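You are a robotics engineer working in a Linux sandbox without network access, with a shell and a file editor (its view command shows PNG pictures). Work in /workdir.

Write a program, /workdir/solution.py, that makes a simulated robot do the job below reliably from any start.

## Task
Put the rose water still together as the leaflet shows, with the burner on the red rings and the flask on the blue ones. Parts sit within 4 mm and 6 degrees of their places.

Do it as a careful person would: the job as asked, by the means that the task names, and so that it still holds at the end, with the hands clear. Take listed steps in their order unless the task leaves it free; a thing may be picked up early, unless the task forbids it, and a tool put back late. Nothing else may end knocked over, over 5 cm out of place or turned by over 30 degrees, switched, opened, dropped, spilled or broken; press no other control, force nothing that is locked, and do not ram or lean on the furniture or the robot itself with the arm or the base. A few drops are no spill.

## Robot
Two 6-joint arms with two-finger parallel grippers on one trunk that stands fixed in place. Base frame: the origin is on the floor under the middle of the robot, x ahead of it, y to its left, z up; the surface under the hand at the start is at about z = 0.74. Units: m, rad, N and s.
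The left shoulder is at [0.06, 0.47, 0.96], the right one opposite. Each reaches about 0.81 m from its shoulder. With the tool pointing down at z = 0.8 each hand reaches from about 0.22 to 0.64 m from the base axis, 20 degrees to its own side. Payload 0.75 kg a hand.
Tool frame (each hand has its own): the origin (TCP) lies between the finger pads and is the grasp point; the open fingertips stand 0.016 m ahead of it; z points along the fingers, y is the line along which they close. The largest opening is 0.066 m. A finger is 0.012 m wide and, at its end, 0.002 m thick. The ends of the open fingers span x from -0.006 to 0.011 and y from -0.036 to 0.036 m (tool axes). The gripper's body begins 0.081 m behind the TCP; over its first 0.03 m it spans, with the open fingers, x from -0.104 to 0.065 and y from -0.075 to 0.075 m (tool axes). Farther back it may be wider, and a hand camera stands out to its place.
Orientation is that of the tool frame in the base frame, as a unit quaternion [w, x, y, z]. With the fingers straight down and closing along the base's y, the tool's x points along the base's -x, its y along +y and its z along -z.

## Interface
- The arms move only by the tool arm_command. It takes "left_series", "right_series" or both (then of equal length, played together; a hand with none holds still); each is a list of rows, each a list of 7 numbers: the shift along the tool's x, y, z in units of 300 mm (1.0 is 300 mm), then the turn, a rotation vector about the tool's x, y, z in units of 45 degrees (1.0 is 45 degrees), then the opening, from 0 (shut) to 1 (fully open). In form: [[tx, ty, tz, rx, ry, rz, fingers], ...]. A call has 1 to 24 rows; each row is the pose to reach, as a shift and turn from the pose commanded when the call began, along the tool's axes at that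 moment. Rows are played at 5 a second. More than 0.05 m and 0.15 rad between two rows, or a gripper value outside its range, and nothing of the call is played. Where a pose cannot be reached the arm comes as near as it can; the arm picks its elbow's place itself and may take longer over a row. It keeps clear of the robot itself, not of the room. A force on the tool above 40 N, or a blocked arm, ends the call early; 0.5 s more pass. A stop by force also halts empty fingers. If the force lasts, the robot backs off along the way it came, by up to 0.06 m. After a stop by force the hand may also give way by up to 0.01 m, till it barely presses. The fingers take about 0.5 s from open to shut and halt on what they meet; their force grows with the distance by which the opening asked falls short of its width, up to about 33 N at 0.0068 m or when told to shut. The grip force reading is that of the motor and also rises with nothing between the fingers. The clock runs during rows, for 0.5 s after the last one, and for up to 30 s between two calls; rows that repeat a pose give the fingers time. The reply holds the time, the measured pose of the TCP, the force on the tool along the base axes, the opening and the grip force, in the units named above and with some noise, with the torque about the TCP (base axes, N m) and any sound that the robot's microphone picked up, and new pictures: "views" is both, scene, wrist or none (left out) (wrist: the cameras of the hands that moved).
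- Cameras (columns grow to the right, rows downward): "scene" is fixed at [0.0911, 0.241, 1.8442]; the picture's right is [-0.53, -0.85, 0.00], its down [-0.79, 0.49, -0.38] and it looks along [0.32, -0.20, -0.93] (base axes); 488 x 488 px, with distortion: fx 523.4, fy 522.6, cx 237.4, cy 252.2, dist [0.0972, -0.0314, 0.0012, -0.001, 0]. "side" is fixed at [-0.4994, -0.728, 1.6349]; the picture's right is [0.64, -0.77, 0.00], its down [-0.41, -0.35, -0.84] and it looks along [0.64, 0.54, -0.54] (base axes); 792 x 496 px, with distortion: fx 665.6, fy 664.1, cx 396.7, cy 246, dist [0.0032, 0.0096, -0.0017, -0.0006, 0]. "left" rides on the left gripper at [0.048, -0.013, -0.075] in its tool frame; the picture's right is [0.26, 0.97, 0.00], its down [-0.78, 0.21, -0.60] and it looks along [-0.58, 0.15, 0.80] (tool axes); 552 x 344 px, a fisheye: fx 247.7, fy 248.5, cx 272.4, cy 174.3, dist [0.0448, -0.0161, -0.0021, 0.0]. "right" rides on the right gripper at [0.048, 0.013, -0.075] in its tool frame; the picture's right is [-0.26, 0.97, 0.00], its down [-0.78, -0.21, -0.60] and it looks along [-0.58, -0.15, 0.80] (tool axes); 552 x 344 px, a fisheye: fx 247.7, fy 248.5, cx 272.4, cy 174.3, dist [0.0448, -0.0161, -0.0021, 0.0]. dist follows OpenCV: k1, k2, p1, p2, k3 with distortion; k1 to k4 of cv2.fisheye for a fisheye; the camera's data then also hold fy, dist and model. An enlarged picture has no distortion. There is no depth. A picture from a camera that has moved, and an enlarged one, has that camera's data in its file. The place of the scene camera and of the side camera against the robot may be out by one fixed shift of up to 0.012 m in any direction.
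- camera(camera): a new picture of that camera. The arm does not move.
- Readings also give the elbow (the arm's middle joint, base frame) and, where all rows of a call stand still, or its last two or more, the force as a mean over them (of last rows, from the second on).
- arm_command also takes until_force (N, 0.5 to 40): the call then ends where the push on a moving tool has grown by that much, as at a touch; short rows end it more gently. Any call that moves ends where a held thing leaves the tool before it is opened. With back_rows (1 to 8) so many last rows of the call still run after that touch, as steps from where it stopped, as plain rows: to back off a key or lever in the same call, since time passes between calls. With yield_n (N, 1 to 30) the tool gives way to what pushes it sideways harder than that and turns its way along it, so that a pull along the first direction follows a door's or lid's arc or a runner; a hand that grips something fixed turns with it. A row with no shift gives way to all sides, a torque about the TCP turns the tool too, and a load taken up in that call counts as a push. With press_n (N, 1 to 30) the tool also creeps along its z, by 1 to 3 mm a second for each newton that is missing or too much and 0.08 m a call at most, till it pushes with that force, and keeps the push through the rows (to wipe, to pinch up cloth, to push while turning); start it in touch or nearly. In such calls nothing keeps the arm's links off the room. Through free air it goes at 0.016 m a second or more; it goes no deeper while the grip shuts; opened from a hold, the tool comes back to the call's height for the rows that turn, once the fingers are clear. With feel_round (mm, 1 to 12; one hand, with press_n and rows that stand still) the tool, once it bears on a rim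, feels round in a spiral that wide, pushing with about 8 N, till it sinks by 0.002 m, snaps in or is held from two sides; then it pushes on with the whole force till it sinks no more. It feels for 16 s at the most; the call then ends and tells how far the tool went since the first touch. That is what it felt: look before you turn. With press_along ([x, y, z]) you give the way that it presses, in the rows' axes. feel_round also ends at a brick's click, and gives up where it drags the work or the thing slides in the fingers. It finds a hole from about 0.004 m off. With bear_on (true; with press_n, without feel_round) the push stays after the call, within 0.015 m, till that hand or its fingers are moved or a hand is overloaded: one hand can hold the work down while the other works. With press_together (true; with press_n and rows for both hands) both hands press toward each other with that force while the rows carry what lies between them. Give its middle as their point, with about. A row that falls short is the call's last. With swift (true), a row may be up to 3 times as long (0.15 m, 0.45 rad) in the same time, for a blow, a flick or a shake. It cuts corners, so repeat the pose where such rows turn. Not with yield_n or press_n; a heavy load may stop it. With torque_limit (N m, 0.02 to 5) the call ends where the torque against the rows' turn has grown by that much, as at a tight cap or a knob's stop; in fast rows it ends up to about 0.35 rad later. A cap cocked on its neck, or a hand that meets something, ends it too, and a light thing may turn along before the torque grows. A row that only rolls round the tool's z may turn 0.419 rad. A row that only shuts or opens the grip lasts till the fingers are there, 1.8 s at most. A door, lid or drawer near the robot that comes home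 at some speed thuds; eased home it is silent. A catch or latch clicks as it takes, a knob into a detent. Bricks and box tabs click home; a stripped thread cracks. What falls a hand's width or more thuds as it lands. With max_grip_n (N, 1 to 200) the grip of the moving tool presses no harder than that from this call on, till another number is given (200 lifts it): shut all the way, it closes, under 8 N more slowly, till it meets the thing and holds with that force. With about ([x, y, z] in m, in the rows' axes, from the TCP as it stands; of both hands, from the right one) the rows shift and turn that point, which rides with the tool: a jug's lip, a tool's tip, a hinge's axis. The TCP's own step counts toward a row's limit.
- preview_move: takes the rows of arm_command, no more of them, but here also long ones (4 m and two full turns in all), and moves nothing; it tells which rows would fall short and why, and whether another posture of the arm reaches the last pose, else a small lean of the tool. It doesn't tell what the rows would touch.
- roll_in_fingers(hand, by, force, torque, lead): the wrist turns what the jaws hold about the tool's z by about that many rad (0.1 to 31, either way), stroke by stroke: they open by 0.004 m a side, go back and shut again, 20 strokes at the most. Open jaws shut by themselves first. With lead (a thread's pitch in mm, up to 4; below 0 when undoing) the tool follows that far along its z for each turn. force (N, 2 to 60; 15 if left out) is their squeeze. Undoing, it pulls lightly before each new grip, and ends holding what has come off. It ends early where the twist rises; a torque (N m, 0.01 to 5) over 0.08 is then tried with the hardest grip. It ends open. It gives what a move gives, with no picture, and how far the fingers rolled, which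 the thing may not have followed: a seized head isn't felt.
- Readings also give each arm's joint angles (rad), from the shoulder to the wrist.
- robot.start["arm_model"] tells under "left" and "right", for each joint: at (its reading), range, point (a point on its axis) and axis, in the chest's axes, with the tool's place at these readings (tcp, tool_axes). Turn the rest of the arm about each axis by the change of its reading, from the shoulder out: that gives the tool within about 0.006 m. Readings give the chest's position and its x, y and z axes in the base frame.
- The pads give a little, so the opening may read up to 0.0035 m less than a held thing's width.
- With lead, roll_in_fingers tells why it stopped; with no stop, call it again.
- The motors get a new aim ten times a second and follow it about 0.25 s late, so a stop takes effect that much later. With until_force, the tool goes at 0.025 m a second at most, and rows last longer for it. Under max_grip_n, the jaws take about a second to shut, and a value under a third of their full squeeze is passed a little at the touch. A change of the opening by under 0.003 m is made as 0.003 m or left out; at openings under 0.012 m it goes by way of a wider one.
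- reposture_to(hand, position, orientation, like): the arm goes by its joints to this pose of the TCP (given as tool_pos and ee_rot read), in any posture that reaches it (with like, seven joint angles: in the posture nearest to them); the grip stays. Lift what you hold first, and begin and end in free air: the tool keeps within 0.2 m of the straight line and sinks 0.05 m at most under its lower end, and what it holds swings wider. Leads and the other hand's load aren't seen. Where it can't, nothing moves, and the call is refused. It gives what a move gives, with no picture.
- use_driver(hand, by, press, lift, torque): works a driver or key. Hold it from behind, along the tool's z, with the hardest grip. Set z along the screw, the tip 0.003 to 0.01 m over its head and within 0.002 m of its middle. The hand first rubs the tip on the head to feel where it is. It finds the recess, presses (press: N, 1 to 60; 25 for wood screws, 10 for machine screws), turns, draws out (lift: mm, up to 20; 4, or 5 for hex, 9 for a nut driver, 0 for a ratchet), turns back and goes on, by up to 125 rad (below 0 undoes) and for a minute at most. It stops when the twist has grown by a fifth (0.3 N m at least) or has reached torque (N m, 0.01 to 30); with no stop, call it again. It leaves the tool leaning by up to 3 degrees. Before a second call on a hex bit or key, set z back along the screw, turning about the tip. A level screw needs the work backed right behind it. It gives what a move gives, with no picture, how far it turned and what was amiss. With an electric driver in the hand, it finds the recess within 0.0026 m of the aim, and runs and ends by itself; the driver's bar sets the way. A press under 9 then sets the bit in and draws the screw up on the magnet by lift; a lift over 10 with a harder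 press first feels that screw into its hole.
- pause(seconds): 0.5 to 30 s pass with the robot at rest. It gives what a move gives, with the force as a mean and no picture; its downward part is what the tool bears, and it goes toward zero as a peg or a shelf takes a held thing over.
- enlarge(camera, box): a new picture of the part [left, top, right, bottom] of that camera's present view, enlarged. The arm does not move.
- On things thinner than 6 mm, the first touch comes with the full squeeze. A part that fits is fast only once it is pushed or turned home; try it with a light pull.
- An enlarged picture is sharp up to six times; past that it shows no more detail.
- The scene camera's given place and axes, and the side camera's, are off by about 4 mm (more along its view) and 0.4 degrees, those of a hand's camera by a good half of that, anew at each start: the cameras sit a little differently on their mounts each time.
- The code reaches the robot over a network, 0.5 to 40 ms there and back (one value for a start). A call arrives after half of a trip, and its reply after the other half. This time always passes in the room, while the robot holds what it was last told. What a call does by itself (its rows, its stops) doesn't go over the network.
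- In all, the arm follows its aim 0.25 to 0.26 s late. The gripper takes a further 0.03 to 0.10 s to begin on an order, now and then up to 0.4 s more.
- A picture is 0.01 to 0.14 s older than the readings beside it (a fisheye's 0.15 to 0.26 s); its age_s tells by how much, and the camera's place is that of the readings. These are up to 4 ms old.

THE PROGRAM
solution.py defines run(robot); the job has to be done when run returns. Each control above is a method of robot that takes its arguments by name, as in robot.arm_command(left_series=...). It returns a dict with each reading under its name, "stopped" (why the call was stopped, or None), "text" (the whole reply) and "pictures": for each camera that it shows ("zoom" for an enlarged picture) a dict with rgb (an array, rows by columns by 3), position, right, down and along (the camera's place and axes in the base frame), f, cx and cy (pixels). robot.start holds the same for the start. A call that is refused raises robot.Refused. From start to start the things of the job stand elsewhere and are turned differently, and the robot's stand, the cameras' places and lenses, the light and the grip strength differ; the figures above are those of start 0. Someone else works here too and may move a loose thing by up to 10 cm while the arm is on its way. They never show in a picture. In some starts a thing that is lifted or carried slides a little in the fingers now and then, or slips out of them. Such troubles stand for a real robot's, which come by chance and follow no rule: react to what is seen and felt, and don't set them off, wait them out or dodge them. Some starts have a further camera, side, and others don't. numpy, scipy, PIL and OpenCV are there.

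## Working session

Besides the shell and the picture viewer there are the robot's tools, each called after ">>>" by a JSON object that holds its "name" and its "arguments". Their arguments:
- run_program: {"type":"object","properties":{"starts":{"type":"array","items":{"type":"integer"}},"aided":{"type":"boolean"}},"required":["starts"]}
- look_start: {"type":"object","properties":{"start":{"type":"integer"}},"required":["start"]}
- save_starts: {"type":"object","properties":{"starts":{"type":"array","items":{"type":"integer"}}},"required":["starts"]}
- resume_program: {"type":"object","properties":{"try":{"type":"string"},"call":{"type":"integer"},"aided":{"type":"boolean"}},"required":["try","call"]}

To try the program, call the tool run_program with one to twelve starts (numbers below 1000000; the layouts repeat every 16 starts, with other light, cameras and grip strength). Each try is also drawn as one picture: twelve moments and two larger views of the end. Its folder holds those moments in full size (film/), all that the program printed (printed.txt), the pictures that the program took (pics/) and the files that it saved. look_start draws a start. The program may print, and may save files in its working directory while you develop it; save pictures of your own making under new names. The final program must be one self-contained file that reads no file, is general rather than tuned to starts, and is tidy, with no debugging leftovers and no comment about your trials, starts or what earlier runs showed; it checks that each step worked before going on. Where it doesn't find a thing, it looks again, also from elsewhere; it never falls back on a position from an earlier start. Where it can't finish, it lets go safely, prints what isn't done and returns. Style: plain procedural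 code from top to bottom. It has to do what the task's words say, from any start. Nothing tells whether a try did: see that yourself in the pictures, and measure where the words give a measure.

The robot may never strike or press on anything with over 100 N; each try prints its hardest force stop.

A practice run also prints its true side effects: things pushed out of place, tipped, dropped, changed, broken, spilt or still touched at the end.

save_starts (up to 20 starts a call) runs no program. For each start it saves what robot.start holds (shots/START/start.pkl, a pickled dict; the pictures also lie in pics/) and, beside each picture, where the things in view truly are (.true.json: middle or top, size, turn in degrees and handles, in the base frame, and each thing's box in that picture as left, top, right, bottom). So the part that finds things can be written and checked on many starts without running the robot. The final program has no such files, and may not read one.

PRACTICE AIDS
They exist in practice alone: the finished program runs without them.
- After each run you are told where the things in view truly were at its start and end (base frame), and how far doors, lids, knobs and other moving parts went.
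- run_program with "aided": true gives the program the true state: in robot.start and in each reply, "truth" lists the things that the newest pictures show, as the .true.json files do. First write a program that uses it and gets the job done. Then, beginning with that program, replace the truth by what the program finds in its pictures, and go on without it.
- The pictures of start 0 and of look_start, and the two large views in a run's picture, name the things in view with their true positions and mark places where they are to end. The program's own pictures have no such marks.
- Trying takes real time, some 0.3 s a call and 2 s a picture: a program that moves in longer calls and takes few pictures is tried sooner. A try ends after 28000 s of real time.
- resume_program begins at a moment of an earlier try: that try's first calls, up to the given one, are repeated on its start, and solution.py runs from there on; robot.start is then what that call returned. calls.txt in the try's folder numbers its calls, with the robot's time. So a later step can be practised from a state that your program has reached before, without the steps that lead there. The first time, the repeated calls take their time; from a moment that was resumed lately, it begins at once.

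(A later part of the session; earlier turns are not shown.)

```bash
cd /workdir && cat src/70_work.py src/80_run.py
```

```text
# ---------------------------------------------------------------- picking and placing

EMPTY = 0.7 * MM


def check_hold(robot, world, hand, name, cameras):
    """Measures how a part sits in the fingers."""
    grip = world[hand]["grip"]
    if world[hand]["width"] < EMPTY:
        raise Trouble(f"the {name} is not in the fingers")
    if not sight(robot, world, name, cameras, IN_HAND, grip["pad"]):
        raise Trouble(f"the {name} is not seen in the fingers")


def approach(robot, world, hand, name, grip):
    """Comes up to a thing and looks at it closely; tells whether it lies as the grip needs."""
    if not held_by(world, other(hand)):
        crowded = norm((middle(world, name) - watch_place(other(hand)))[:2]) < 0.22
        (park if crowded else watch)(robot, world, other(hand))
    planned, opening = where(world, name) @ grip["tool"], grip["opening"]
    travel(robot, world, hand, backed(planned, STANDOFF), opening)
    look_around(robot, world, hand)
    if name in world["strayed"] and name != "base":
        examine_all_round(robot, world, name, [hand])
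    if not examine(robot, world, name, [hand]):
        lose(world, name)
    world["lost"].discard(name)
    tool = where(world, name) @ grip["tool"]
    change = difference(backed(tool, STANDOFF), where(world, hand))
    cost = awkwardness(world, hand, tool[None], opening, obstacles(world, hand, name), 0, True)[0]
    return norm(change[:3]) < 0.02 and norm(change[3:]) < 12 * DEG and cost < 3 * EXTRA_MOVE


def grasp(robot, world, hand, name, grip):
    """Moves in from close by, looking once more on the way, and shuts the fingers on a thing."""
    world[hand]["grip"] = grip
    world["tried"][name].append((where(world, name) @ grip["tool"])[:3, :3])
    settle(robot, world, hand, backed(where(world, name) @ grip["tool"], 0.02), grip["pad"], 4 * MM)
    if not sight(robot, world, name, [hand], AT_REST):
        lose(world, name)
    goal, tolerance = where(world, name) @ grip["tool"], np.full(3, 1.6 * MM)
    if name == "base":
        goal, tolerance = shifted(goal, -3 * MM * UP), tolerance * [3, 3, 8]
    settle(robot, world, hand, goal, grip["pad"], tolerance)
    set_fingers(robot, world, hand, grip["width"] + 3 * MM)
    set_fingers(robot, world, hand, 0)
    if abs(world[hand]["width"] - grip["width"]) > 7 * MM:
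        world["strayed"].add(name)
        raise Trouble(f"the fingers did not shut on the {name}")


def lift(robot, world, hand, name):
    """Raises the held part just clear of what is round it."""
    rises = np.array([LIFT, 0.02, 0.012, 0.06, 0.09])
    skin = apply(where(world, name), SHAPES[name]["skin"])
    gaps = clearance(world, skin + rises[:, None, None] * UP, 0, things(world))
    rise = rises[np.argmax(gaps > 7 * MM)]
    glide(robot, world, hand, shifted(where(world, hand), rise * UP), 0.008)
    check_hold(robot, world, hand, name, [hand])


def holding(world, name, goal, height=0):
    """The tool pose that brings the held part to a height over the pose goal."""
    return shifted(goal, height * UP) @ inverse(world["pose"][name])


def spin_costs(world, hand, name, goal, rise):
    """The turns about its own axis with which the held part could come to goal, and their costs."""
    count = WAYS_ROUND.get(name, 48)
    spins = pose(rotation=about(2, np.arange(count) * 2 * np.pi / count))
    return spins, awkwardness(world, hand, holding(world, name, goal @ spins),
                              world[hand]["grip"]["opening"], things(world), rise, True)


def open_hand(robot, world, hand):
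    """Opens the fingers gently and backs them off."""
    width, grip = world[hand]["width"], world[hand]["grip"]
    set_fingers(robot, world, hand, width + 5 * MM)
    set_fingers(robot, world, hand, width + MM + grip["opening"] - grip["width"])
    glide(robot, world, hand, backed(where(world, hand), STANDOFF), 0.008)


def set_down(robot, world, hand, name, goals, risks):
    """Puts the held part down in the easiest of these poses."""
    options = [spin_costs(world, hand, name, goal, LIFT) for goal in goals]
    costs = np.array([cost + risk for (_, cost), risk in zip(options, risks)])
    if not np.isfinite(costs.min()):
        raise Trouble(f"the {name} cannot be put down as it is held")
    i, j = np.unravel_index(costs.argmin(), costs.shape)
    goal, pad = goals[i] @ options[i][0][j], world[hand]["grip"]["pad"]
    travel(robot, world, hand, holding(world, name, goal, LIFT))
    look_around(robot, world, hand)
    sight(robot, world, name, [hand], IN_HAND, pad)
    with contextlib.suppress(Trouble):  # A stop on the way down means that the part has landed.
        for height in (8 * MM, -2 * MM):
            glide(robot, world, hand, holding(world, name, goal, height), 0.004)
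    attach(world, name, None, (MM, 1.5 * DEG))
    open_hand(robot, world, hand)
    if not examine(robot, world, name, [hand]):
        lose(world, name)


def insert(robot, world, hand, name):
    """Lines the held part up over its seat and lowers it; tells whether it came to rest there."""
    clear, tight = np.array(STEPS[name][3:]) * MM
    cameras = [hand, other(hand)]
    spins, costs = spin_costs(world, hand, name, seat_of(world, name), clear + 0.012)
    if not np.isfinite(costs.min()):
        raise Trouble(f"the {name} cannot be seated as it is held")

    def tool_for(height):
        return holding(world, name, seat_of(world, name) @ spins[costs.argmin()], height)

    def height_now():
        return where(world, name)[2, 3] - seat_of(world, name)[2, 3]

    def line_up(height, tolerance):
        settle(robot, world, hand, tool_for(height), world["pose"][name][:3, 3],
               (tolerance, tolerance, 6 * MM))

    travel(robot, world, hand, tool_for(clear + 0.015))
    watch(robot, world, other(hand))
    check_hold(robot, world, hand, name, cameras)
    for host in [STEPS[name][0]] + ["bucket"] * (name == "pipe"):
        check_still(robot, world, host, other(hand))
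    for height in np.arange(clear + 0.005, tight + 0.012, -0.02):
        line_up(height, 3 * MM)
    for _ in range(4):
        glide(robot, world, hand, tool_for(tight + 7 * MM))
        check_hold(robot, world, hand, name, cameras)
        line_up(tight + 3 * MM, 1.3 * MM)
        for height in [*np.arange(tight - 5 * MM, 2 * MM, -0.012), -MM]:
            glide(robot, world, hand, tool_for(height), 0.004)
            if height_now() > max(height, 0) + 3.5 * MM:
                break
        check_hold(robot, world, hand, name, cameras)
        if height_now() < 2.5 * MM:
            return True
    glide(robot, world, hand, tool_for(clear + 0.015))
    return False


def put_in_seat(robot, world, hand, name):
    """Seats the held part, lets go of it and checks how it sits."""
    if not any(insert(robot, world, hand, name) for _ in range(2)):
        raise Trouble(f"the {name} does not go in")
    attach(world, name, None, (MM, 1.5 * DEG))
    open_hand(robot, world, hand)
    if name in world["strayed"]:
        examine_all_round(robot, world, name, [other(hand), hand])
    check_still(robot, world, name, hand)
    note_seat(world, name)


def shove(robot, world, hand, name, start, shift):
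    """Slowly pushes a part along with the fingertips."""
    world["lost"].add(name)
    settle(robot, world, hand, start, 0.016 * UP, 2 * MM)
    glide(robot, world, hand, shifted(start, shift), 0.003)
    glide(robot, world, hand, backed(shifted(start, 0.6 * shift), STANDOFF), 0.008)


def move(robot, world, name, aside):
    """Takes a part one move on: to its seat, to where it can be gripped anew, or aside."""
    if name in world["strayed"] and name in things(world):
        hand, grip = plan_look(world, name)
        approach(robot, world, hand, name, grip)
    for looks in range(5):
        kind, hand, grip, goal = plan_move(world, name, aside)
        if approach(robot, world, hand, name, grip) and (looks or kind == "seat"):
            break
    else:
        raise Trouble(f"the {name} cannot be approached")
    if kind == "shove":
        shove(robot, world, hand, name, where(world, name) @ grip["tool"], goal)
        return
    grasp(robot, world, hand, name, grip)
    passed = held_by(world, other(hand))
    attach(world, name, hand, (MM, 1.5 * DEG))
    if passed:
        open_hand(robot, world, other(hand))
        watch(robot, world, other(hand))
    lift(robot, world, hand, name)
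    if kind == "offer":
        travel(robot, world, hand, holding(world, name, goal))
        look_around(robot, world, hand)
        check_hold(robot, world, hand, name, [hand])
    elif kind == "rest":
        set_down(robot, world, hand, name, *goal)
    else:
        put_in_seat(robot, world, hand, name)


def drag_base(robot, world, hand, grip, way):
    """Slides the base along a way by one of its rings; the soft arm is led by what it lags."""
    if not approach(robot, world, hand, "base", grip):
        return
    grasp(robot, world, hand, "base", grip)
    world["lost"].add("base")
    arm, lag = world[hand], np.array([0, 0, -4 * MM, 0, 0, 0])
    tools = way @ inverse(way[0]) @ where(world, hand)
    sense = np.clip((reach(world, hand, tools[-1]) - arm["q"]) / 0.02, -1, 1)
    for tool in [*tools[3::3], *[tools[-1]] * 5]:
        q = reach(world, hand, nudged(tool, lag))
        play(robot, world, hand, np.linspace(arm["aim"], q + lead(world, hand, q, sense), 7)[1:])
        lag += 0.7 * difference(tool, where(world, hand))
        if norm(difference(tools[-1], where(world, hand))[:3]) < 6 * MM:
            break
    q = arm["q"]
    play(robot, world, hand, np.linspace(arm["aim"], q + lead(world, hand, q, 0), 8))
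    open_hand(robot, world, hand)


# ---------------------------------------------------------------- the whole job

MOST_TRIES = 26
MOST_DRAGS = 8


def free_hand(robot, world, hand):
    """After a mishap: puts down what a hand still holds, opens it and raises it."""
    take_reading(world, hand, robot.pause(seconds=1))
    name, arm = held_by(world, hand), world[hand]
    if name and arm["width"] > EMPTY:
        with contextlib.suppress(Trouble):
            lift(robot, world, hand, name)
        steady = resting_tilts(name, STEADY)
        goals = resting_poses(world, name, np.union1d(steady, np.outer([0, 0.3, 0.6], steady[:2])))
        set_down(robot, world, hand, name, goals, 4 * EXTRA_MOVE * shakiness(name, goals))
    elif name:
        del world["pose"][name], world["parent"][name]
        world["lost"].add(name)
    elif not arm["opening"]:
        open_hand(robot, world, hand)
    if arm_gap(world, hand, arm["q"], WIDEST, things(world)) < 0.02:
        withdraw(robot, world, hand)


def advance(robot, world, name):
    """Makes the next move toward seating a part."""
    for needed in ("base", name):
        if needed not in world["pose"]:
            lose(world, needed)
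    movable = not riders(world, "base") and len(world["tried"]["base"]) < MOST_DRAGS
    drag = movable and plan_drag(world)
    if drag:
        drag_base(robot, world, *drag)
    else:
        blocker = in_the_way(world, name)
        move(robot, world, blocker or name, aside=bool(blocker))


def inspect(robot, world):
    """Looks the finished still over from both sides; tells whether its outer parts sit true."""
    for hand in HANDS:
        watch(robot, world, hand)
    for name in ("funnel", "pipe", "thermometer"):
        check_still(robot, world, name, "right")
    return all(note_seat(world, name) for name in ("funnel", "pipe", "thermometer"))


def run(robot):
    world = new_world(robot.start)
    tries, unsure, checked = collections.Counter(), True, False
    while not checked:
        name = next((name for name in STEPS if not seated(world, name)), None)
        tries[name] += 1
        if tries[name] > MOST_TRIES:
            break
        try:
            if unsure:
                for hand in HANDS:
                    free_hand(robot, world, hand)
                survey(robot, world)
                unsure = bool(world["lost"]) and world["surveys"] % 3 > 0
            elif name:
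                advance(robot, world, name)
                unsure = bool(world["lost"]) or world["thud"]
            else:
                checked = inspect(robot, world)
        except (Trouble, robot.Refused) as trouble:
            print(f"Looking again, as {trouble}.")
            unsure = True
    for step in (free_hand, park):
        for hand in HANDS:
            try:
                step(robot, world, hand)
            except (Trouble, robot.Refused) as trouble:
                print(f"The {hand} hand is not clear, as {trouble}.")
    left_out = [name for name in STEPS if not seated(world, name)]
    if left_out:
        print("Not done; these parts are not in place:", ", ".join(left_out))
    elif checked:
        print("The still is put together.")
    else:
        print("All parts were put in place, but the last look did not confirm it.")
```

```bash
cd /workdir && cat src/50_survey.py
```

```text
# ---------------------------------------------------------------- finding things

AREA = np.array([(0.15, -0.66), (1.1, 0.64)])
GRAIN = 0.8 * MM
BORDER = 110


def top_view(robot, world, camera):
    """A camera's enlarged pictures of the table, joined into one view straight down."""
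    eye, lens = where(world, camera + " eye"), world["lenses"][camera]
    down = pose(eye[:3, 3], about(0, np.pi))
    set_frame(world, camera + " top eye", inverse(eye) @ down, parent=camera + " eye")
    xs, ys = np.arange(*AREA[:, 0], GRAIN), np.arange(*AREA[::-1, 1], -GRAIN)
    to_eye = inverse(eye)[:3] @ [[GRAIN, 0, xs[0]], [0, -GRAIN, ys[0]], [0, 0, TABLE], [0, 0, 1]]
    spots = np.mgrid[50:len(xs) - 50:20, 50:len(ys) - 50:20, 1:2].reshape(3, -1).T @ to_eye.T
    pixels, size = project(lens, spots[spots[:, 2] > 0.7 * norm(spots)]), lens["rgb"].shape[1::-1]
    pixels = pixels[np.all((pixels > 0) & (pixels < size), axis=1)]
    first, total = pixels.min(axis=0), np.zeros((len(ys), len(xs), 4), np.float32)
    for cell in np.unique((pixels - first) // 132, axis=0):
        x, y = (int(value) for value in np.clip(first + cell * 132 - 10, 0, np.subtract(size, 152)))
        tile = robot.enlarge(camera=camera, box=[x, y, x + 152, y + 152])["pictures"]["zoom"]
        to_tile = [[tile["f"], 0, tile["cx"] - 0.5],
                   [0, tile.get("fy", tile["f"]), tile["cy"] - 0.5], UP]
        fade = np.outer(*map(np.bartlett, tile["rgb"].shape[:2]))[..., None]
        total += cv2.warpPerspective(
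            np.float32(np.dstack([tile["rgb"] * fade, fade])), to_tile @ to_eye, (len(xs), len(ys)),
            flags=cv2.INTER_LINEAR | cv2.WARP_INVERSE_MAP)
    return view_of({"rgb": np.uint8(total[..., :3] / (total[..., 3:] + 1e-9)),
                    "f": (eye[2, 3] - TABLE) / GRAIN, "cx": (eye[0, 3] - xs[0]) / GRAIN + 0.5,
                    "cy": (ys[0] - eye[1, 3]) / GRAIN + 0.5}, camera + " top")


# Colours as log(red / green), log(blue / green) and log(green), each less that of the boards'
# mats, and how widely each of the three varies over a thing.
COPPER, STEEL = (0.56, -0.46, -0.55, 0.16, 0.14, 0.55), (0.09, -0.06, 0.4, 0.07, 0.08, 0.35)
COLOURS = {
    "base": (0.08, -0.05, 0.24, 0.04, 0.04, 0.25), "stove": (0.09, -0.03, -0.9, 0.06, 0.06, 0.35),
    "tripod": (0.09, -0.03, -0.45, 0.06, 0.06, 0.4), "boiler": COPPER, "bucket": COPPER,
    "dome": COPPER, "pipe": COPPER, "coil": COPPER, "column": (0.26, -0.72, -0.45, 0.09, 0.2, 0.4),
    "burner": (0.28, -0.86, -0.2, 0.08, 0.16, 0.4), "basket": (0.45, 0.05, -0.4, 0.35, 0.16, 0.4),
    "flask": (-0.38, 0.53, -0.3, 0.13, 0.13, 0.4), "funnel": STEEL, "thermometer": STEEL,
    "wick": STEEL,
}
HUE_BIN = (0.06, 0.06, 0.2)
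# Scores from which a find is taken as sure, and as worth a closer look.
SURE, LIKELY = 0.63, 0.42


def pixels_of(world, view, points):
    return project(view, apply(inverse(where(world, view["eye"])), points))


def point_at(world, view, pixels, height):
    """The room points at a height that these pixels of a top view show."""
    eye = where(world, view["eye"])
    rays = (pixels + 0.5 - [view["cx"], view["cy"]]) @ eye[:3, :2].T + view["f"] * eye[:3, 2]
    return eye[:3, 3] + rays * (height - eye[2, 3]) / rays[..., 2:]


def sampled(image, pixels):
    return cv2.remap(image, np.float32(pixels[None]), None, cv2.INTER_LINEAR)[0]


def ground(world, points):
    """The height of the table, a board or the base under each point."""
    heights = np.full(len(points), TABLE)
    for name, size in (*[(board, (140, 150, 10)) for board in SOCKETS], ("base", (128, 62, 16))):
        if name in world["pose"]:
            local = apply(inverse(where(world, name)), points)
            heights[np.all(np.abs(local[:, :2]) / MM < size[:2], axis=1)] += size[2] * MM
    return heights


def hover(world, name, t):
    """How far a part at the pose t would be above the ground."""
    corners = apply(t, SHAPES[name]["hull"])
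    return np.min(corners[:, 2] - ground(world, corners))


def weight_height(name, tilts):
    """How high a part's weight is over a flat top, for these turns about its x axis."""
    corners = SHAPES[name]["hull"] - SHAPES[name]["skin"].mean(axis=0) * UP
    return -np.min(about(0, tilts)[:, 2] @ corners.T, axis=1)


@functools.cache
def resting_tilts(name, margin):
    """The turns about its x axis in which a part stays lying, even if rocked by margin degrees."""
    tilts = np.arange(-179, 181) * DEG
    heights = weight_height(name, tilts)
    hollow = np.all([np.roll(heights, side * step) < np.roll(heights, side * (step + 1))
                     for step in range(margin) for side in (-1, 1)], axis=0)
    return tilts[hollow & (np.abs(np.cos(tilts)) < 0.5 if name == "pipe" else tilts >= 0)]


def lying_tilts(name):
    """The tilts in which a part may be found: upright, or in any way that it can lie."""
    return np.array([0] + [tilt for tilt in resting_tilts(name, 3) if abs(tilt) > 40 * DEG])


def oddness(name, rotations):
    """How unlikely it is to find a thing turned like this."""
    tilts = angle_between(rotations[..., :3, 2], UP)
    askew = np.abs(tilts[..., None] - lying_tilts(name)).min(axis=-1)
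    return 0.15 * askew + 0.015 * tilts ** 2


def turns_for(tilts, step, is_round=True):
    """Rotations with these tilts toward all sides, about a step apart."""
    counts = np.ceil(2 * np.pi * (np.sin(tilts) + 1e-6 if is_round else np.ones(len(tilts))) / step)
    return np.array([about(2, 2 * np.pi * k / count) @ about(0, tilt)
                     for tilt, count in zip(tilts, counts) for k in np.arange(count)])


@functools.cache
def likely_turns(name, propped):
    """The rotations in which to look for a thing: as it lies flat, or propped on a board's edge."""
    if name not in STEPS:
        return about(2, np.arange(*((0, 360, 3) if name == "base" else (-116, -63, 1))) * DEG)
    step = np.clip(6 * MM / SHAPES[name]["radius"], 4 * DEG, 14 * DEG)
    slants = np.arange(step, 29 * DEG, step) if propped and name != "pipe" else np.zeros(0)
    tilts = np.add.outer(lying_tilts(name), np.r_[0, slants, -slants]).ravel()
    return turns_for(tilts, step, name != "pipe")


def read_colours(world, view):
    """Gives a top view its hues at half size, and how common each is on the table or its edge."""
    logs = np.log(np.float32(cv2.pyrDown(view["rgb"])) + 10)
    mat = np.mgrid[-120:121:10, -120:121:10, 10:11].reshape(3, -1).T * MM
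    mats = np.vstack([sampled(logs, pixels_of(world, view, apply(where(world, board), mat)) / 2)
                      for board in SOCKETS])
    mats = mats[mats[:, 1] > np.percentile(mats[:, 1], 90) - 0.6]
    hues = (logs - np.median(mats, axis=0)) @ np.float32([[1, 0, 0], [-1, -1, 1], [0, 1, 0]])
    spots = point_at(world, view, 2 * np.indices(hues.shape[1::-1]).T, TABLE)
    if "edge" not in world:
        rows = np.abs(spots[:, 0, 1]) < 0.45
        wood = cv2.erode(np.uint8(hues[rows] @ [0.5, 1, 0] < -0.08), np.ones((9, 5)))
        world["edge"] = spots[rows][0, int(np.median(wood.argmax(axis=1))) - 2, 0]
    on_table = np.all(np.abs(spots[..., :2] - [world["edge"] + 0.28, 0]) < [0.29, SIDEWAYS], axis=2)
    on_table &= cv2.erode(logs[..., 1], np.ones((7, 7))) > np.log(10.5)
    patches = cv2.connectedComponents(np.uint8((hues[..., 0] > 0.25) & (hues[..., 1] > 0.06)))[1]
    cloth = np.uint8((patches > 0) & (np.bincount(patches.ravel())[patches] > 1300))
    on_table &= cv2.distanceTransform(1 - cloth, cv2.DIST_L2, 3) > 13
    zones = on_table * (1 + (spots[..., 0] < world["edge"] + 4 * MM))
    bins = np.int32(np.clip(hues / HUE_BIN + 24, 0, 47)) @ [48 * 48, 48, 1] * 3 + zones
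    common = np.bincount(bins.ravel())[bins] / np.bincount(zones.ravel())[zones] / np.prod(HUE_BIN)
    view.update(hues=hues, spots=spots, common=np.float32(common), open=on_table)


def colour_odds(view, name):
    """How likely each pixel that is still unexplained shows the thing."""
    mean, spread = np.float32(COLOURS[name]).reshape(2, 3)
    density = np.exp(-0.5 * norm((view["hues"] - mean) / spread) ** 2) / (16 * spread.prod())
    return view["open"] * density / (density + view["common"] + 0.006 / spread.prod())


def covered(world, view, name):
    """A window of a top view at half size, and the pixels in it that a thing covers."""
    t = where(world, name)
    pixels = pixels_of(world, view, apply(t, SHAPES[name]["hull"]))[:, ::-1] / 2
    low = np.clip(pixels.min(axis=0) - 8, 0, np.subtract(view["open"].shape, 2))
    window = tuple(map(slice, np.int32(low), np.int32(np.maximum(pixels.max(axis=0) + 8, low + 2))))
    spots = apply(inverse(t), view["spots"][window].reshape(-1, 3))
    hidden = hides(SHAPES[name], spots, apply(inverse(t), where(world, view["eye"])[:3, 3]))
    return window, hidden.reshape(view["open"][window].shape)


def explain(world, view, name):
    """Takes the pixels of a known thing, or the edges of a flat one, out of the search."""
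    window, inside = covered(world, view, name)
    marks = np.zeros(view["open"].shape, np.uint8)
    marks[window] = inside
    if name == "base" or name in SOCKETS:
        marks = cv2.morphologyEx(marks, cv2.MORPH_GRADIENT, np.ones((3, 3)))
        for line in outlines(world, [view], [name]):
            strokes = line["pixels"][:, None] + line["normals"][:, None, ::-1] * [[2, -2], [-2, 2]]
            cv2.polylines(marks, np.int32(strokes / 2 + 0.5), False, 1)
    view["open"] &= cv2.dilate(marks, np.ones((3, 3))) == 0


@functools.cache
def sketch(name, eye):
    """A hundred short strokes along a thing's edges as seen from an eye, and the amount of edge."""
    points, tangents, weights = edges(SHAPES[name], np.array(eye))
    i = evenly(weights, 100)
    return np.vstack([points[i], points[i] + MM * tangents[i]]), weights.sum()


def richness(name, amount):
    """A match counts for more, the more of a thing's edges it takes in."""
    return (amount / sketch(name, (0.3, 0.3, 1))[1]) ** 0.3


def scan(world, view, name, evidence, pixel, reach, rotations):
    """Slides a thing's outlines over the evidence at a pixel; the best score and pose of each."""
    shape, eye = SHAPES[name], where(world, view["eye"])
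    half, found = int(reach / GRAIN / 2), []
    windows = np.lib.stride_tricks.sliding_window_view(evidence, (2 * half + 1,) * 2, axis=(1, 2))
    to_eye = eye[:3, 3] - point_at(world, view, pixel, TABLE)
    if name in STEPS and name != "pipe":
        rotations = rotations @ about(2, heading(to_eye @ rotations))
    heights = TABLE + 5 * MM * (name in STEPS) - np.min(
        rotations[:, 2] @ (shape["hull"] - shape["middle"]).T, axis=1, keepdims=True)
    poses = pose(point_at(world, view, pixel, heights), rotations) @ pose(-shape["middle"])
    for rotation, t in zip(rotations, inverse(eye) @ poses):
        strokes, amount = sketch(name, tuple(np.round(to_eye @ rotation * 20) / 20))
        here, ahead = project(view, apply(t, strokes)).reshape(2, -1, 2)
        slopes = np.round(heading(ahead - here) * 8 / np.pi + 4).astype(int) % 8
        corners = np.round(here / 2).astype(int) + BORDER - half
        columns, rows = np.clip(corners, 0, np.subtract(windows.shape[1:3], 1)).T
        scores = 2 * richness(name, amount) * windows[slopes, columns, rows].mean(axis=0)
        found.append((scores.max(), *divmod(scores.argmax(), len(scores))))
    found = np.array(found)
    places = point_at(world, view, pixel + 2 * (found[:, 1:] - half), heights)
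    return zip(found[:, 0] - oddness(name, rotations), pose(places, rotations))


def best_of(name, found, count, per_place):
    """The poses with the best scores that differ from each other."""
    chosen, axis = [], 0 if name in ("base", "pipe", *FIXTURES) else 2
    for _, guess in sorted(found, key=lambda item: -item[0]):
        near = [t for t in chosen if norm(t[:3, 3] - guess[:3, 3]) < 0.7 * SHAPES[name]["radius"]]
        if len(near) < per_place and all(t[:3, axis] @ guess[:3, axis] < 0.98 for t in near):
            chosen.append(guess)
        if len(chosen) == count:
            break
    return chosen


def refine(world, view, name, guess, odds):
    """Fits a thing from a guess at its middle and rotation; gives a score and its pose."""
    trial, t = snapshot(world), guess @ pose(-SHAPES[name]["middle"])
    trial["cov"] *= 0
    ray = where(world, view["eye"])[:3, 3] - guess[:3, 3]
    for _ in range(2):
        if name in STEPS:
            set_frame(trial, name, shifted(t, -hover(world, name, t) * ray / ray[2]),
                      np.array([2, 2, 1, 100, 100, 100]) / 1000)
        else:
            set_frame(trial, name, t, ROUGHLY[0])
        fit(trial, [view], [name])
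        t = where(trial, name)
    score, amount = match_of(trial, [view], [name])
    score *= richness(name, amount)
    if name in STEPS and amount:
        window, inside = covered(trial, view, name)
        around = cv2.distanceTransform(np.uint8(~inside), cv2.DIST_L2, 3)
        tint, spill = (odds[window][some].sum() / max(1, some.sum())
                       for some in (inside, (around > 1) & (around < 6)))
        others = things(world, name, *SOCKETS)
        clash = -clearance(world, apply(t, SHAPES[name]["skin"]), 0, others, -3 * MM) - 3 * MM
        pixels = outline(trial, view, name)["pixels"]
        score *= min(1, 0.5 + sampled(np.float32(view["open"]), pixels / 2).mean())
        score += 0.4 * (tint - spill) - oddness(name, t) - 20 * clash
    elif name == "base":
        rings = SHAPES[name]["creases"][SHAPES[name]["creases"][:, 2] > 18 * MM, :3]
        hues = sampled(view["hues"], pixels_of(world, view, apply(t, rings)) / 2)
        score += min(0, np.mean((hues[:, 1] - hues[:, 0]) * np.sign(rings[:, 0])) - 0.1)
    return score, t


def detect(world, view, name):
    """Looks for a thing all over a top view; gives the best score and pose."""
    radius, evidence, odds = SHAPES[name]["radius"], edge_maps(view, 1), None
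    if name in FIXTURES:
        before, *way, reach = FIXTURES[name]
        places = [np.r_[where(world, before)[:2, 3] + way, TABLE + SHAPES[name]["middle"][2]]]
    else:
        reach, places, odds = 0.012 + 0.7 * radius, [], colour_odds(view, name)
        weights = 0.3 * view["open"] + 0.7 * cv2.dilate(odds, np.ones((5, 5)))
        evidence = evidence * np.float32(weights)[..., None]
        size = (int(min(radius, 0.05) / GRAIN) | 1,) * 2
        blobs = np.sqrt(np.abs(cv2.blur(np.maximum(evidence, 0) ** 2, size))).sum(axis=2)
        for _ in range(16):
            at = cv2.minMaxLoc(blobs)[3]
            places.append(view["spots"][at[::-1]])
            cv2.circle(blobs, at, int(0.6 * reach / GRAIN), 0, -1)
    if radius > 0.03:
        evidence = (evidence + cv2.blur(cv2.dilate(evidence, np.ones((3, 3))), (3, 3))) / 2
    evidence = np.pad(evidence.T.copy(), ((0, 0), (BORDER, BORDER), (BORDER, BORDER)))
    for propped in (False, True):
        rotations = likely_turns(name, propped)
        found = [item for pixel in pixels_of(world, view, np.array(places))
                 for item in scan(world, view, name, evidence, pixel, reach, rotations)]
        reach, places = 0.015, [t[:3, 3] for t in best_of(name, found, 6, 1)]
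    found = [refine(world, view, name, guess, odds)
             for guess in best_of(name, found, 20 if name in STEPS else 2, 4)]
    if name in ("coil", "tripod"):
        spins = about(2, np.arange(1, 8) * np.pi / 4 / WAYS_ROUND.get(name, 1))
        found += [refine(world, view, name, t @ pose(SHAPES[name]["middle"], spin), odds)
                  for t in best_of(name, found, 2, 2) for spin in spins]
    return max(found, key=lambda item: item[0])


def check_table(world, view):
    """Places the scene camera anew by the known things, and notes those that it no longer sees."""
    loosen(world, "scene eye", (5 * MM, 0.3 * DEG))
    fit(world, [view], things(world, *world["lost"]))
    for name in things(world, *FIXTURES, *world["lost"]):
        if (not riders(world, name) and in_sight(world, view, name)
                and not confirm(snapshot(world), [view], name, AT_REST)):
            world["lost"].add(name)
    for name in world["lost"].intersection(things(world)):
        if not seated(world, name) and not riders(world, name):
            del world["pose"][name], world["parent"][name]


def search_table(world, view, scores):
    """Looks for the lost things in a top view, and enters each where it has scored best so far."""
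    for name in FIXTURES:
        if name in world["lost"]:
            set_frame(world, name, detect(world, view, name)[1], (3 * MM, 2 * DEG))
            world["lost"].remove(name)
    read_colours(world, view)
    for name in world["pose"]:
        if name in SHAPES and name not in world["lost"]:
            explain(world, view, name)
    for least, name in [(LIKELY, "base"), *itertools.product((SURE, LIKELY), list(COLOURS)[1:])]:
        if name not in world["lost"]:
            continue
        score, t = detect(world, view, name)
        if score > (SURE + 0.08 if seated(world, name) else max(least, scores.get(name, 0))):
            if seated(world, name):
                world["lost"].update([STEPS[name][0], *riders(world, name)])
            set_frame(world, name, t, (3 * MM, 3 * DEG))
            scores[name] = score
        if scores.get(name, 0) > least:
            explain(world, view, name)
            if scores[name] > SURE or name == "base":
                world["lost"].remove(name)


def search_seats(robot, world):
    """Looks for each lost part in its seat, where that is ready for it."""
    for name, (host, *_) in STEPS.items():
        if name in world["lost"] and (host == "base" or seated(world, host)):
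            before = [world[key].get(name) for key in ("pose", "parent")]
            set_frame(world, name, shifted(seat_of(world, name), 2 * MM * UP))
            seen = any(examine(robot, world, name, hands) > 0.52 for hands in (HANDS, HANDS[::-1]))
            if seen or world["tried"][name] and examine_all_round(robot, world, name, HANDS) > 0.58:
                world["lost"].remove(name)
                note_seat(world, name)
            elif before[0] is None:
                del world["pose"][name], world["parent"][name]
            else:
                set_frame(world, name, before[0], (2 * MM, 2 * DEG), before[1])


def overlook(robot, world, hand):
    """Has a hand look down on its side of the table, from another place in each survey."""
    side, out = np.sign(SHOULDER[hand][1]), (0.35, 0.27, 0.19)[world["surveys"] % 3]
    travel(robot, world, hand, pointing((world["edge"] + 0.065, side * out, 1.08), -0.3 * side, 0))
    look_around(robot, world, hand)


def turn_to(robot, world, hand, name):
    """Has a hand look toward a part, from well above the table."""
    way = (middle(world, name) - SHOULDER[hand]) * [1, 1, 0]
    place = SHOULDER[hand] + unit(way) * np.clip(norm(way) - 0.15, 0.25, 0.4) + 0.09 * UP
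    place[1] = np.clip(place[1], -0.42, 0.42)
    slant = angle_between(unit(middle(world, name) - place), -UP)
    goal = pointing(place, heading(way), max(0, slant - 25 * DEG))
    if awkwardness(world, hand, goal[None], WIDEST, things(world), 0)[0] < EXTRA_MOVE:
        travel(robot, world, hand, goal)
        look_around(robot, world, hand)


def out_of_sight(world, hand, name):
    lens = {**world["lenses"][hand], "eye": hand + " eye"}
    return range_of(world, hand, name) > 0.55 or not in_sight(world, lens, name)


def cross_check(robot, world, names):
    """How well each loose part among these matches in the camera of the hand on its side."""
    matches = {}
    for hand in HANDS:
        own = [name for name in things(world, "base", *FIXTURES, *matches) if name in names
               and not seated(world, name) and (hand == "right" or middle(world, name)[1] > 0)]
        if own:
            overlook(robot, world, hand)
        for name in sorted(own, key=functools.partial(out_of_sight, world, hand)):
            if out_of_sight(world, hand, name):
                turn_to(robot, world, hand, name)
            hidden = out_of_sight(world, hand, name)
            matches[name] = GOOD_MATCH if hidden else examine(robot, world, name, [hand])
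        watch(robot, world, hand)
    return matches


def search_from_above(robot, world):
    """Checks the known things with the scene camera and seeks the lost ones; gives their scores."""
    for hand in HANDS:
        park(robot, world, hand)
    view, scores = top_view(robot, world, "scene"), {}
    if things(world):
        check_table(world, view)
        world["strayed"] |= world["lost"]
    search_table(world, view, scores)
    world.update(surveys=world["surveys"] + 1, thud=False)
    return scores


def survey(robot, world):
    """Finds all things: from above, and those still in doubt also with the hands' cameras."""
    scores = search_from_above(robot, world)
    for name, match in cross_check(robot, world, STEPS).items():
        if match < CLEAR_MATCH:
            world["lost"].add(name)
            scores[name] = min(scores.get(name, SURE), np.inf if match else SURE)
    if "base" in world["pose"]:
        search_seats(robot, world)
    sought = set(world["lost"])
    for hand in HANDS[::-1] * bool(sought):
        overlook(robot, world, hand)
        world["lost"] |= sought
        search_table(world, top_view(robot, world, hand), scores)
        watch(robot, world, hand)
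    world["lost"].difference_update(things(world))
    matches = cross_check(robot, world, sought)
    world["lost"].update(name for name in matches if not matches[name])
```

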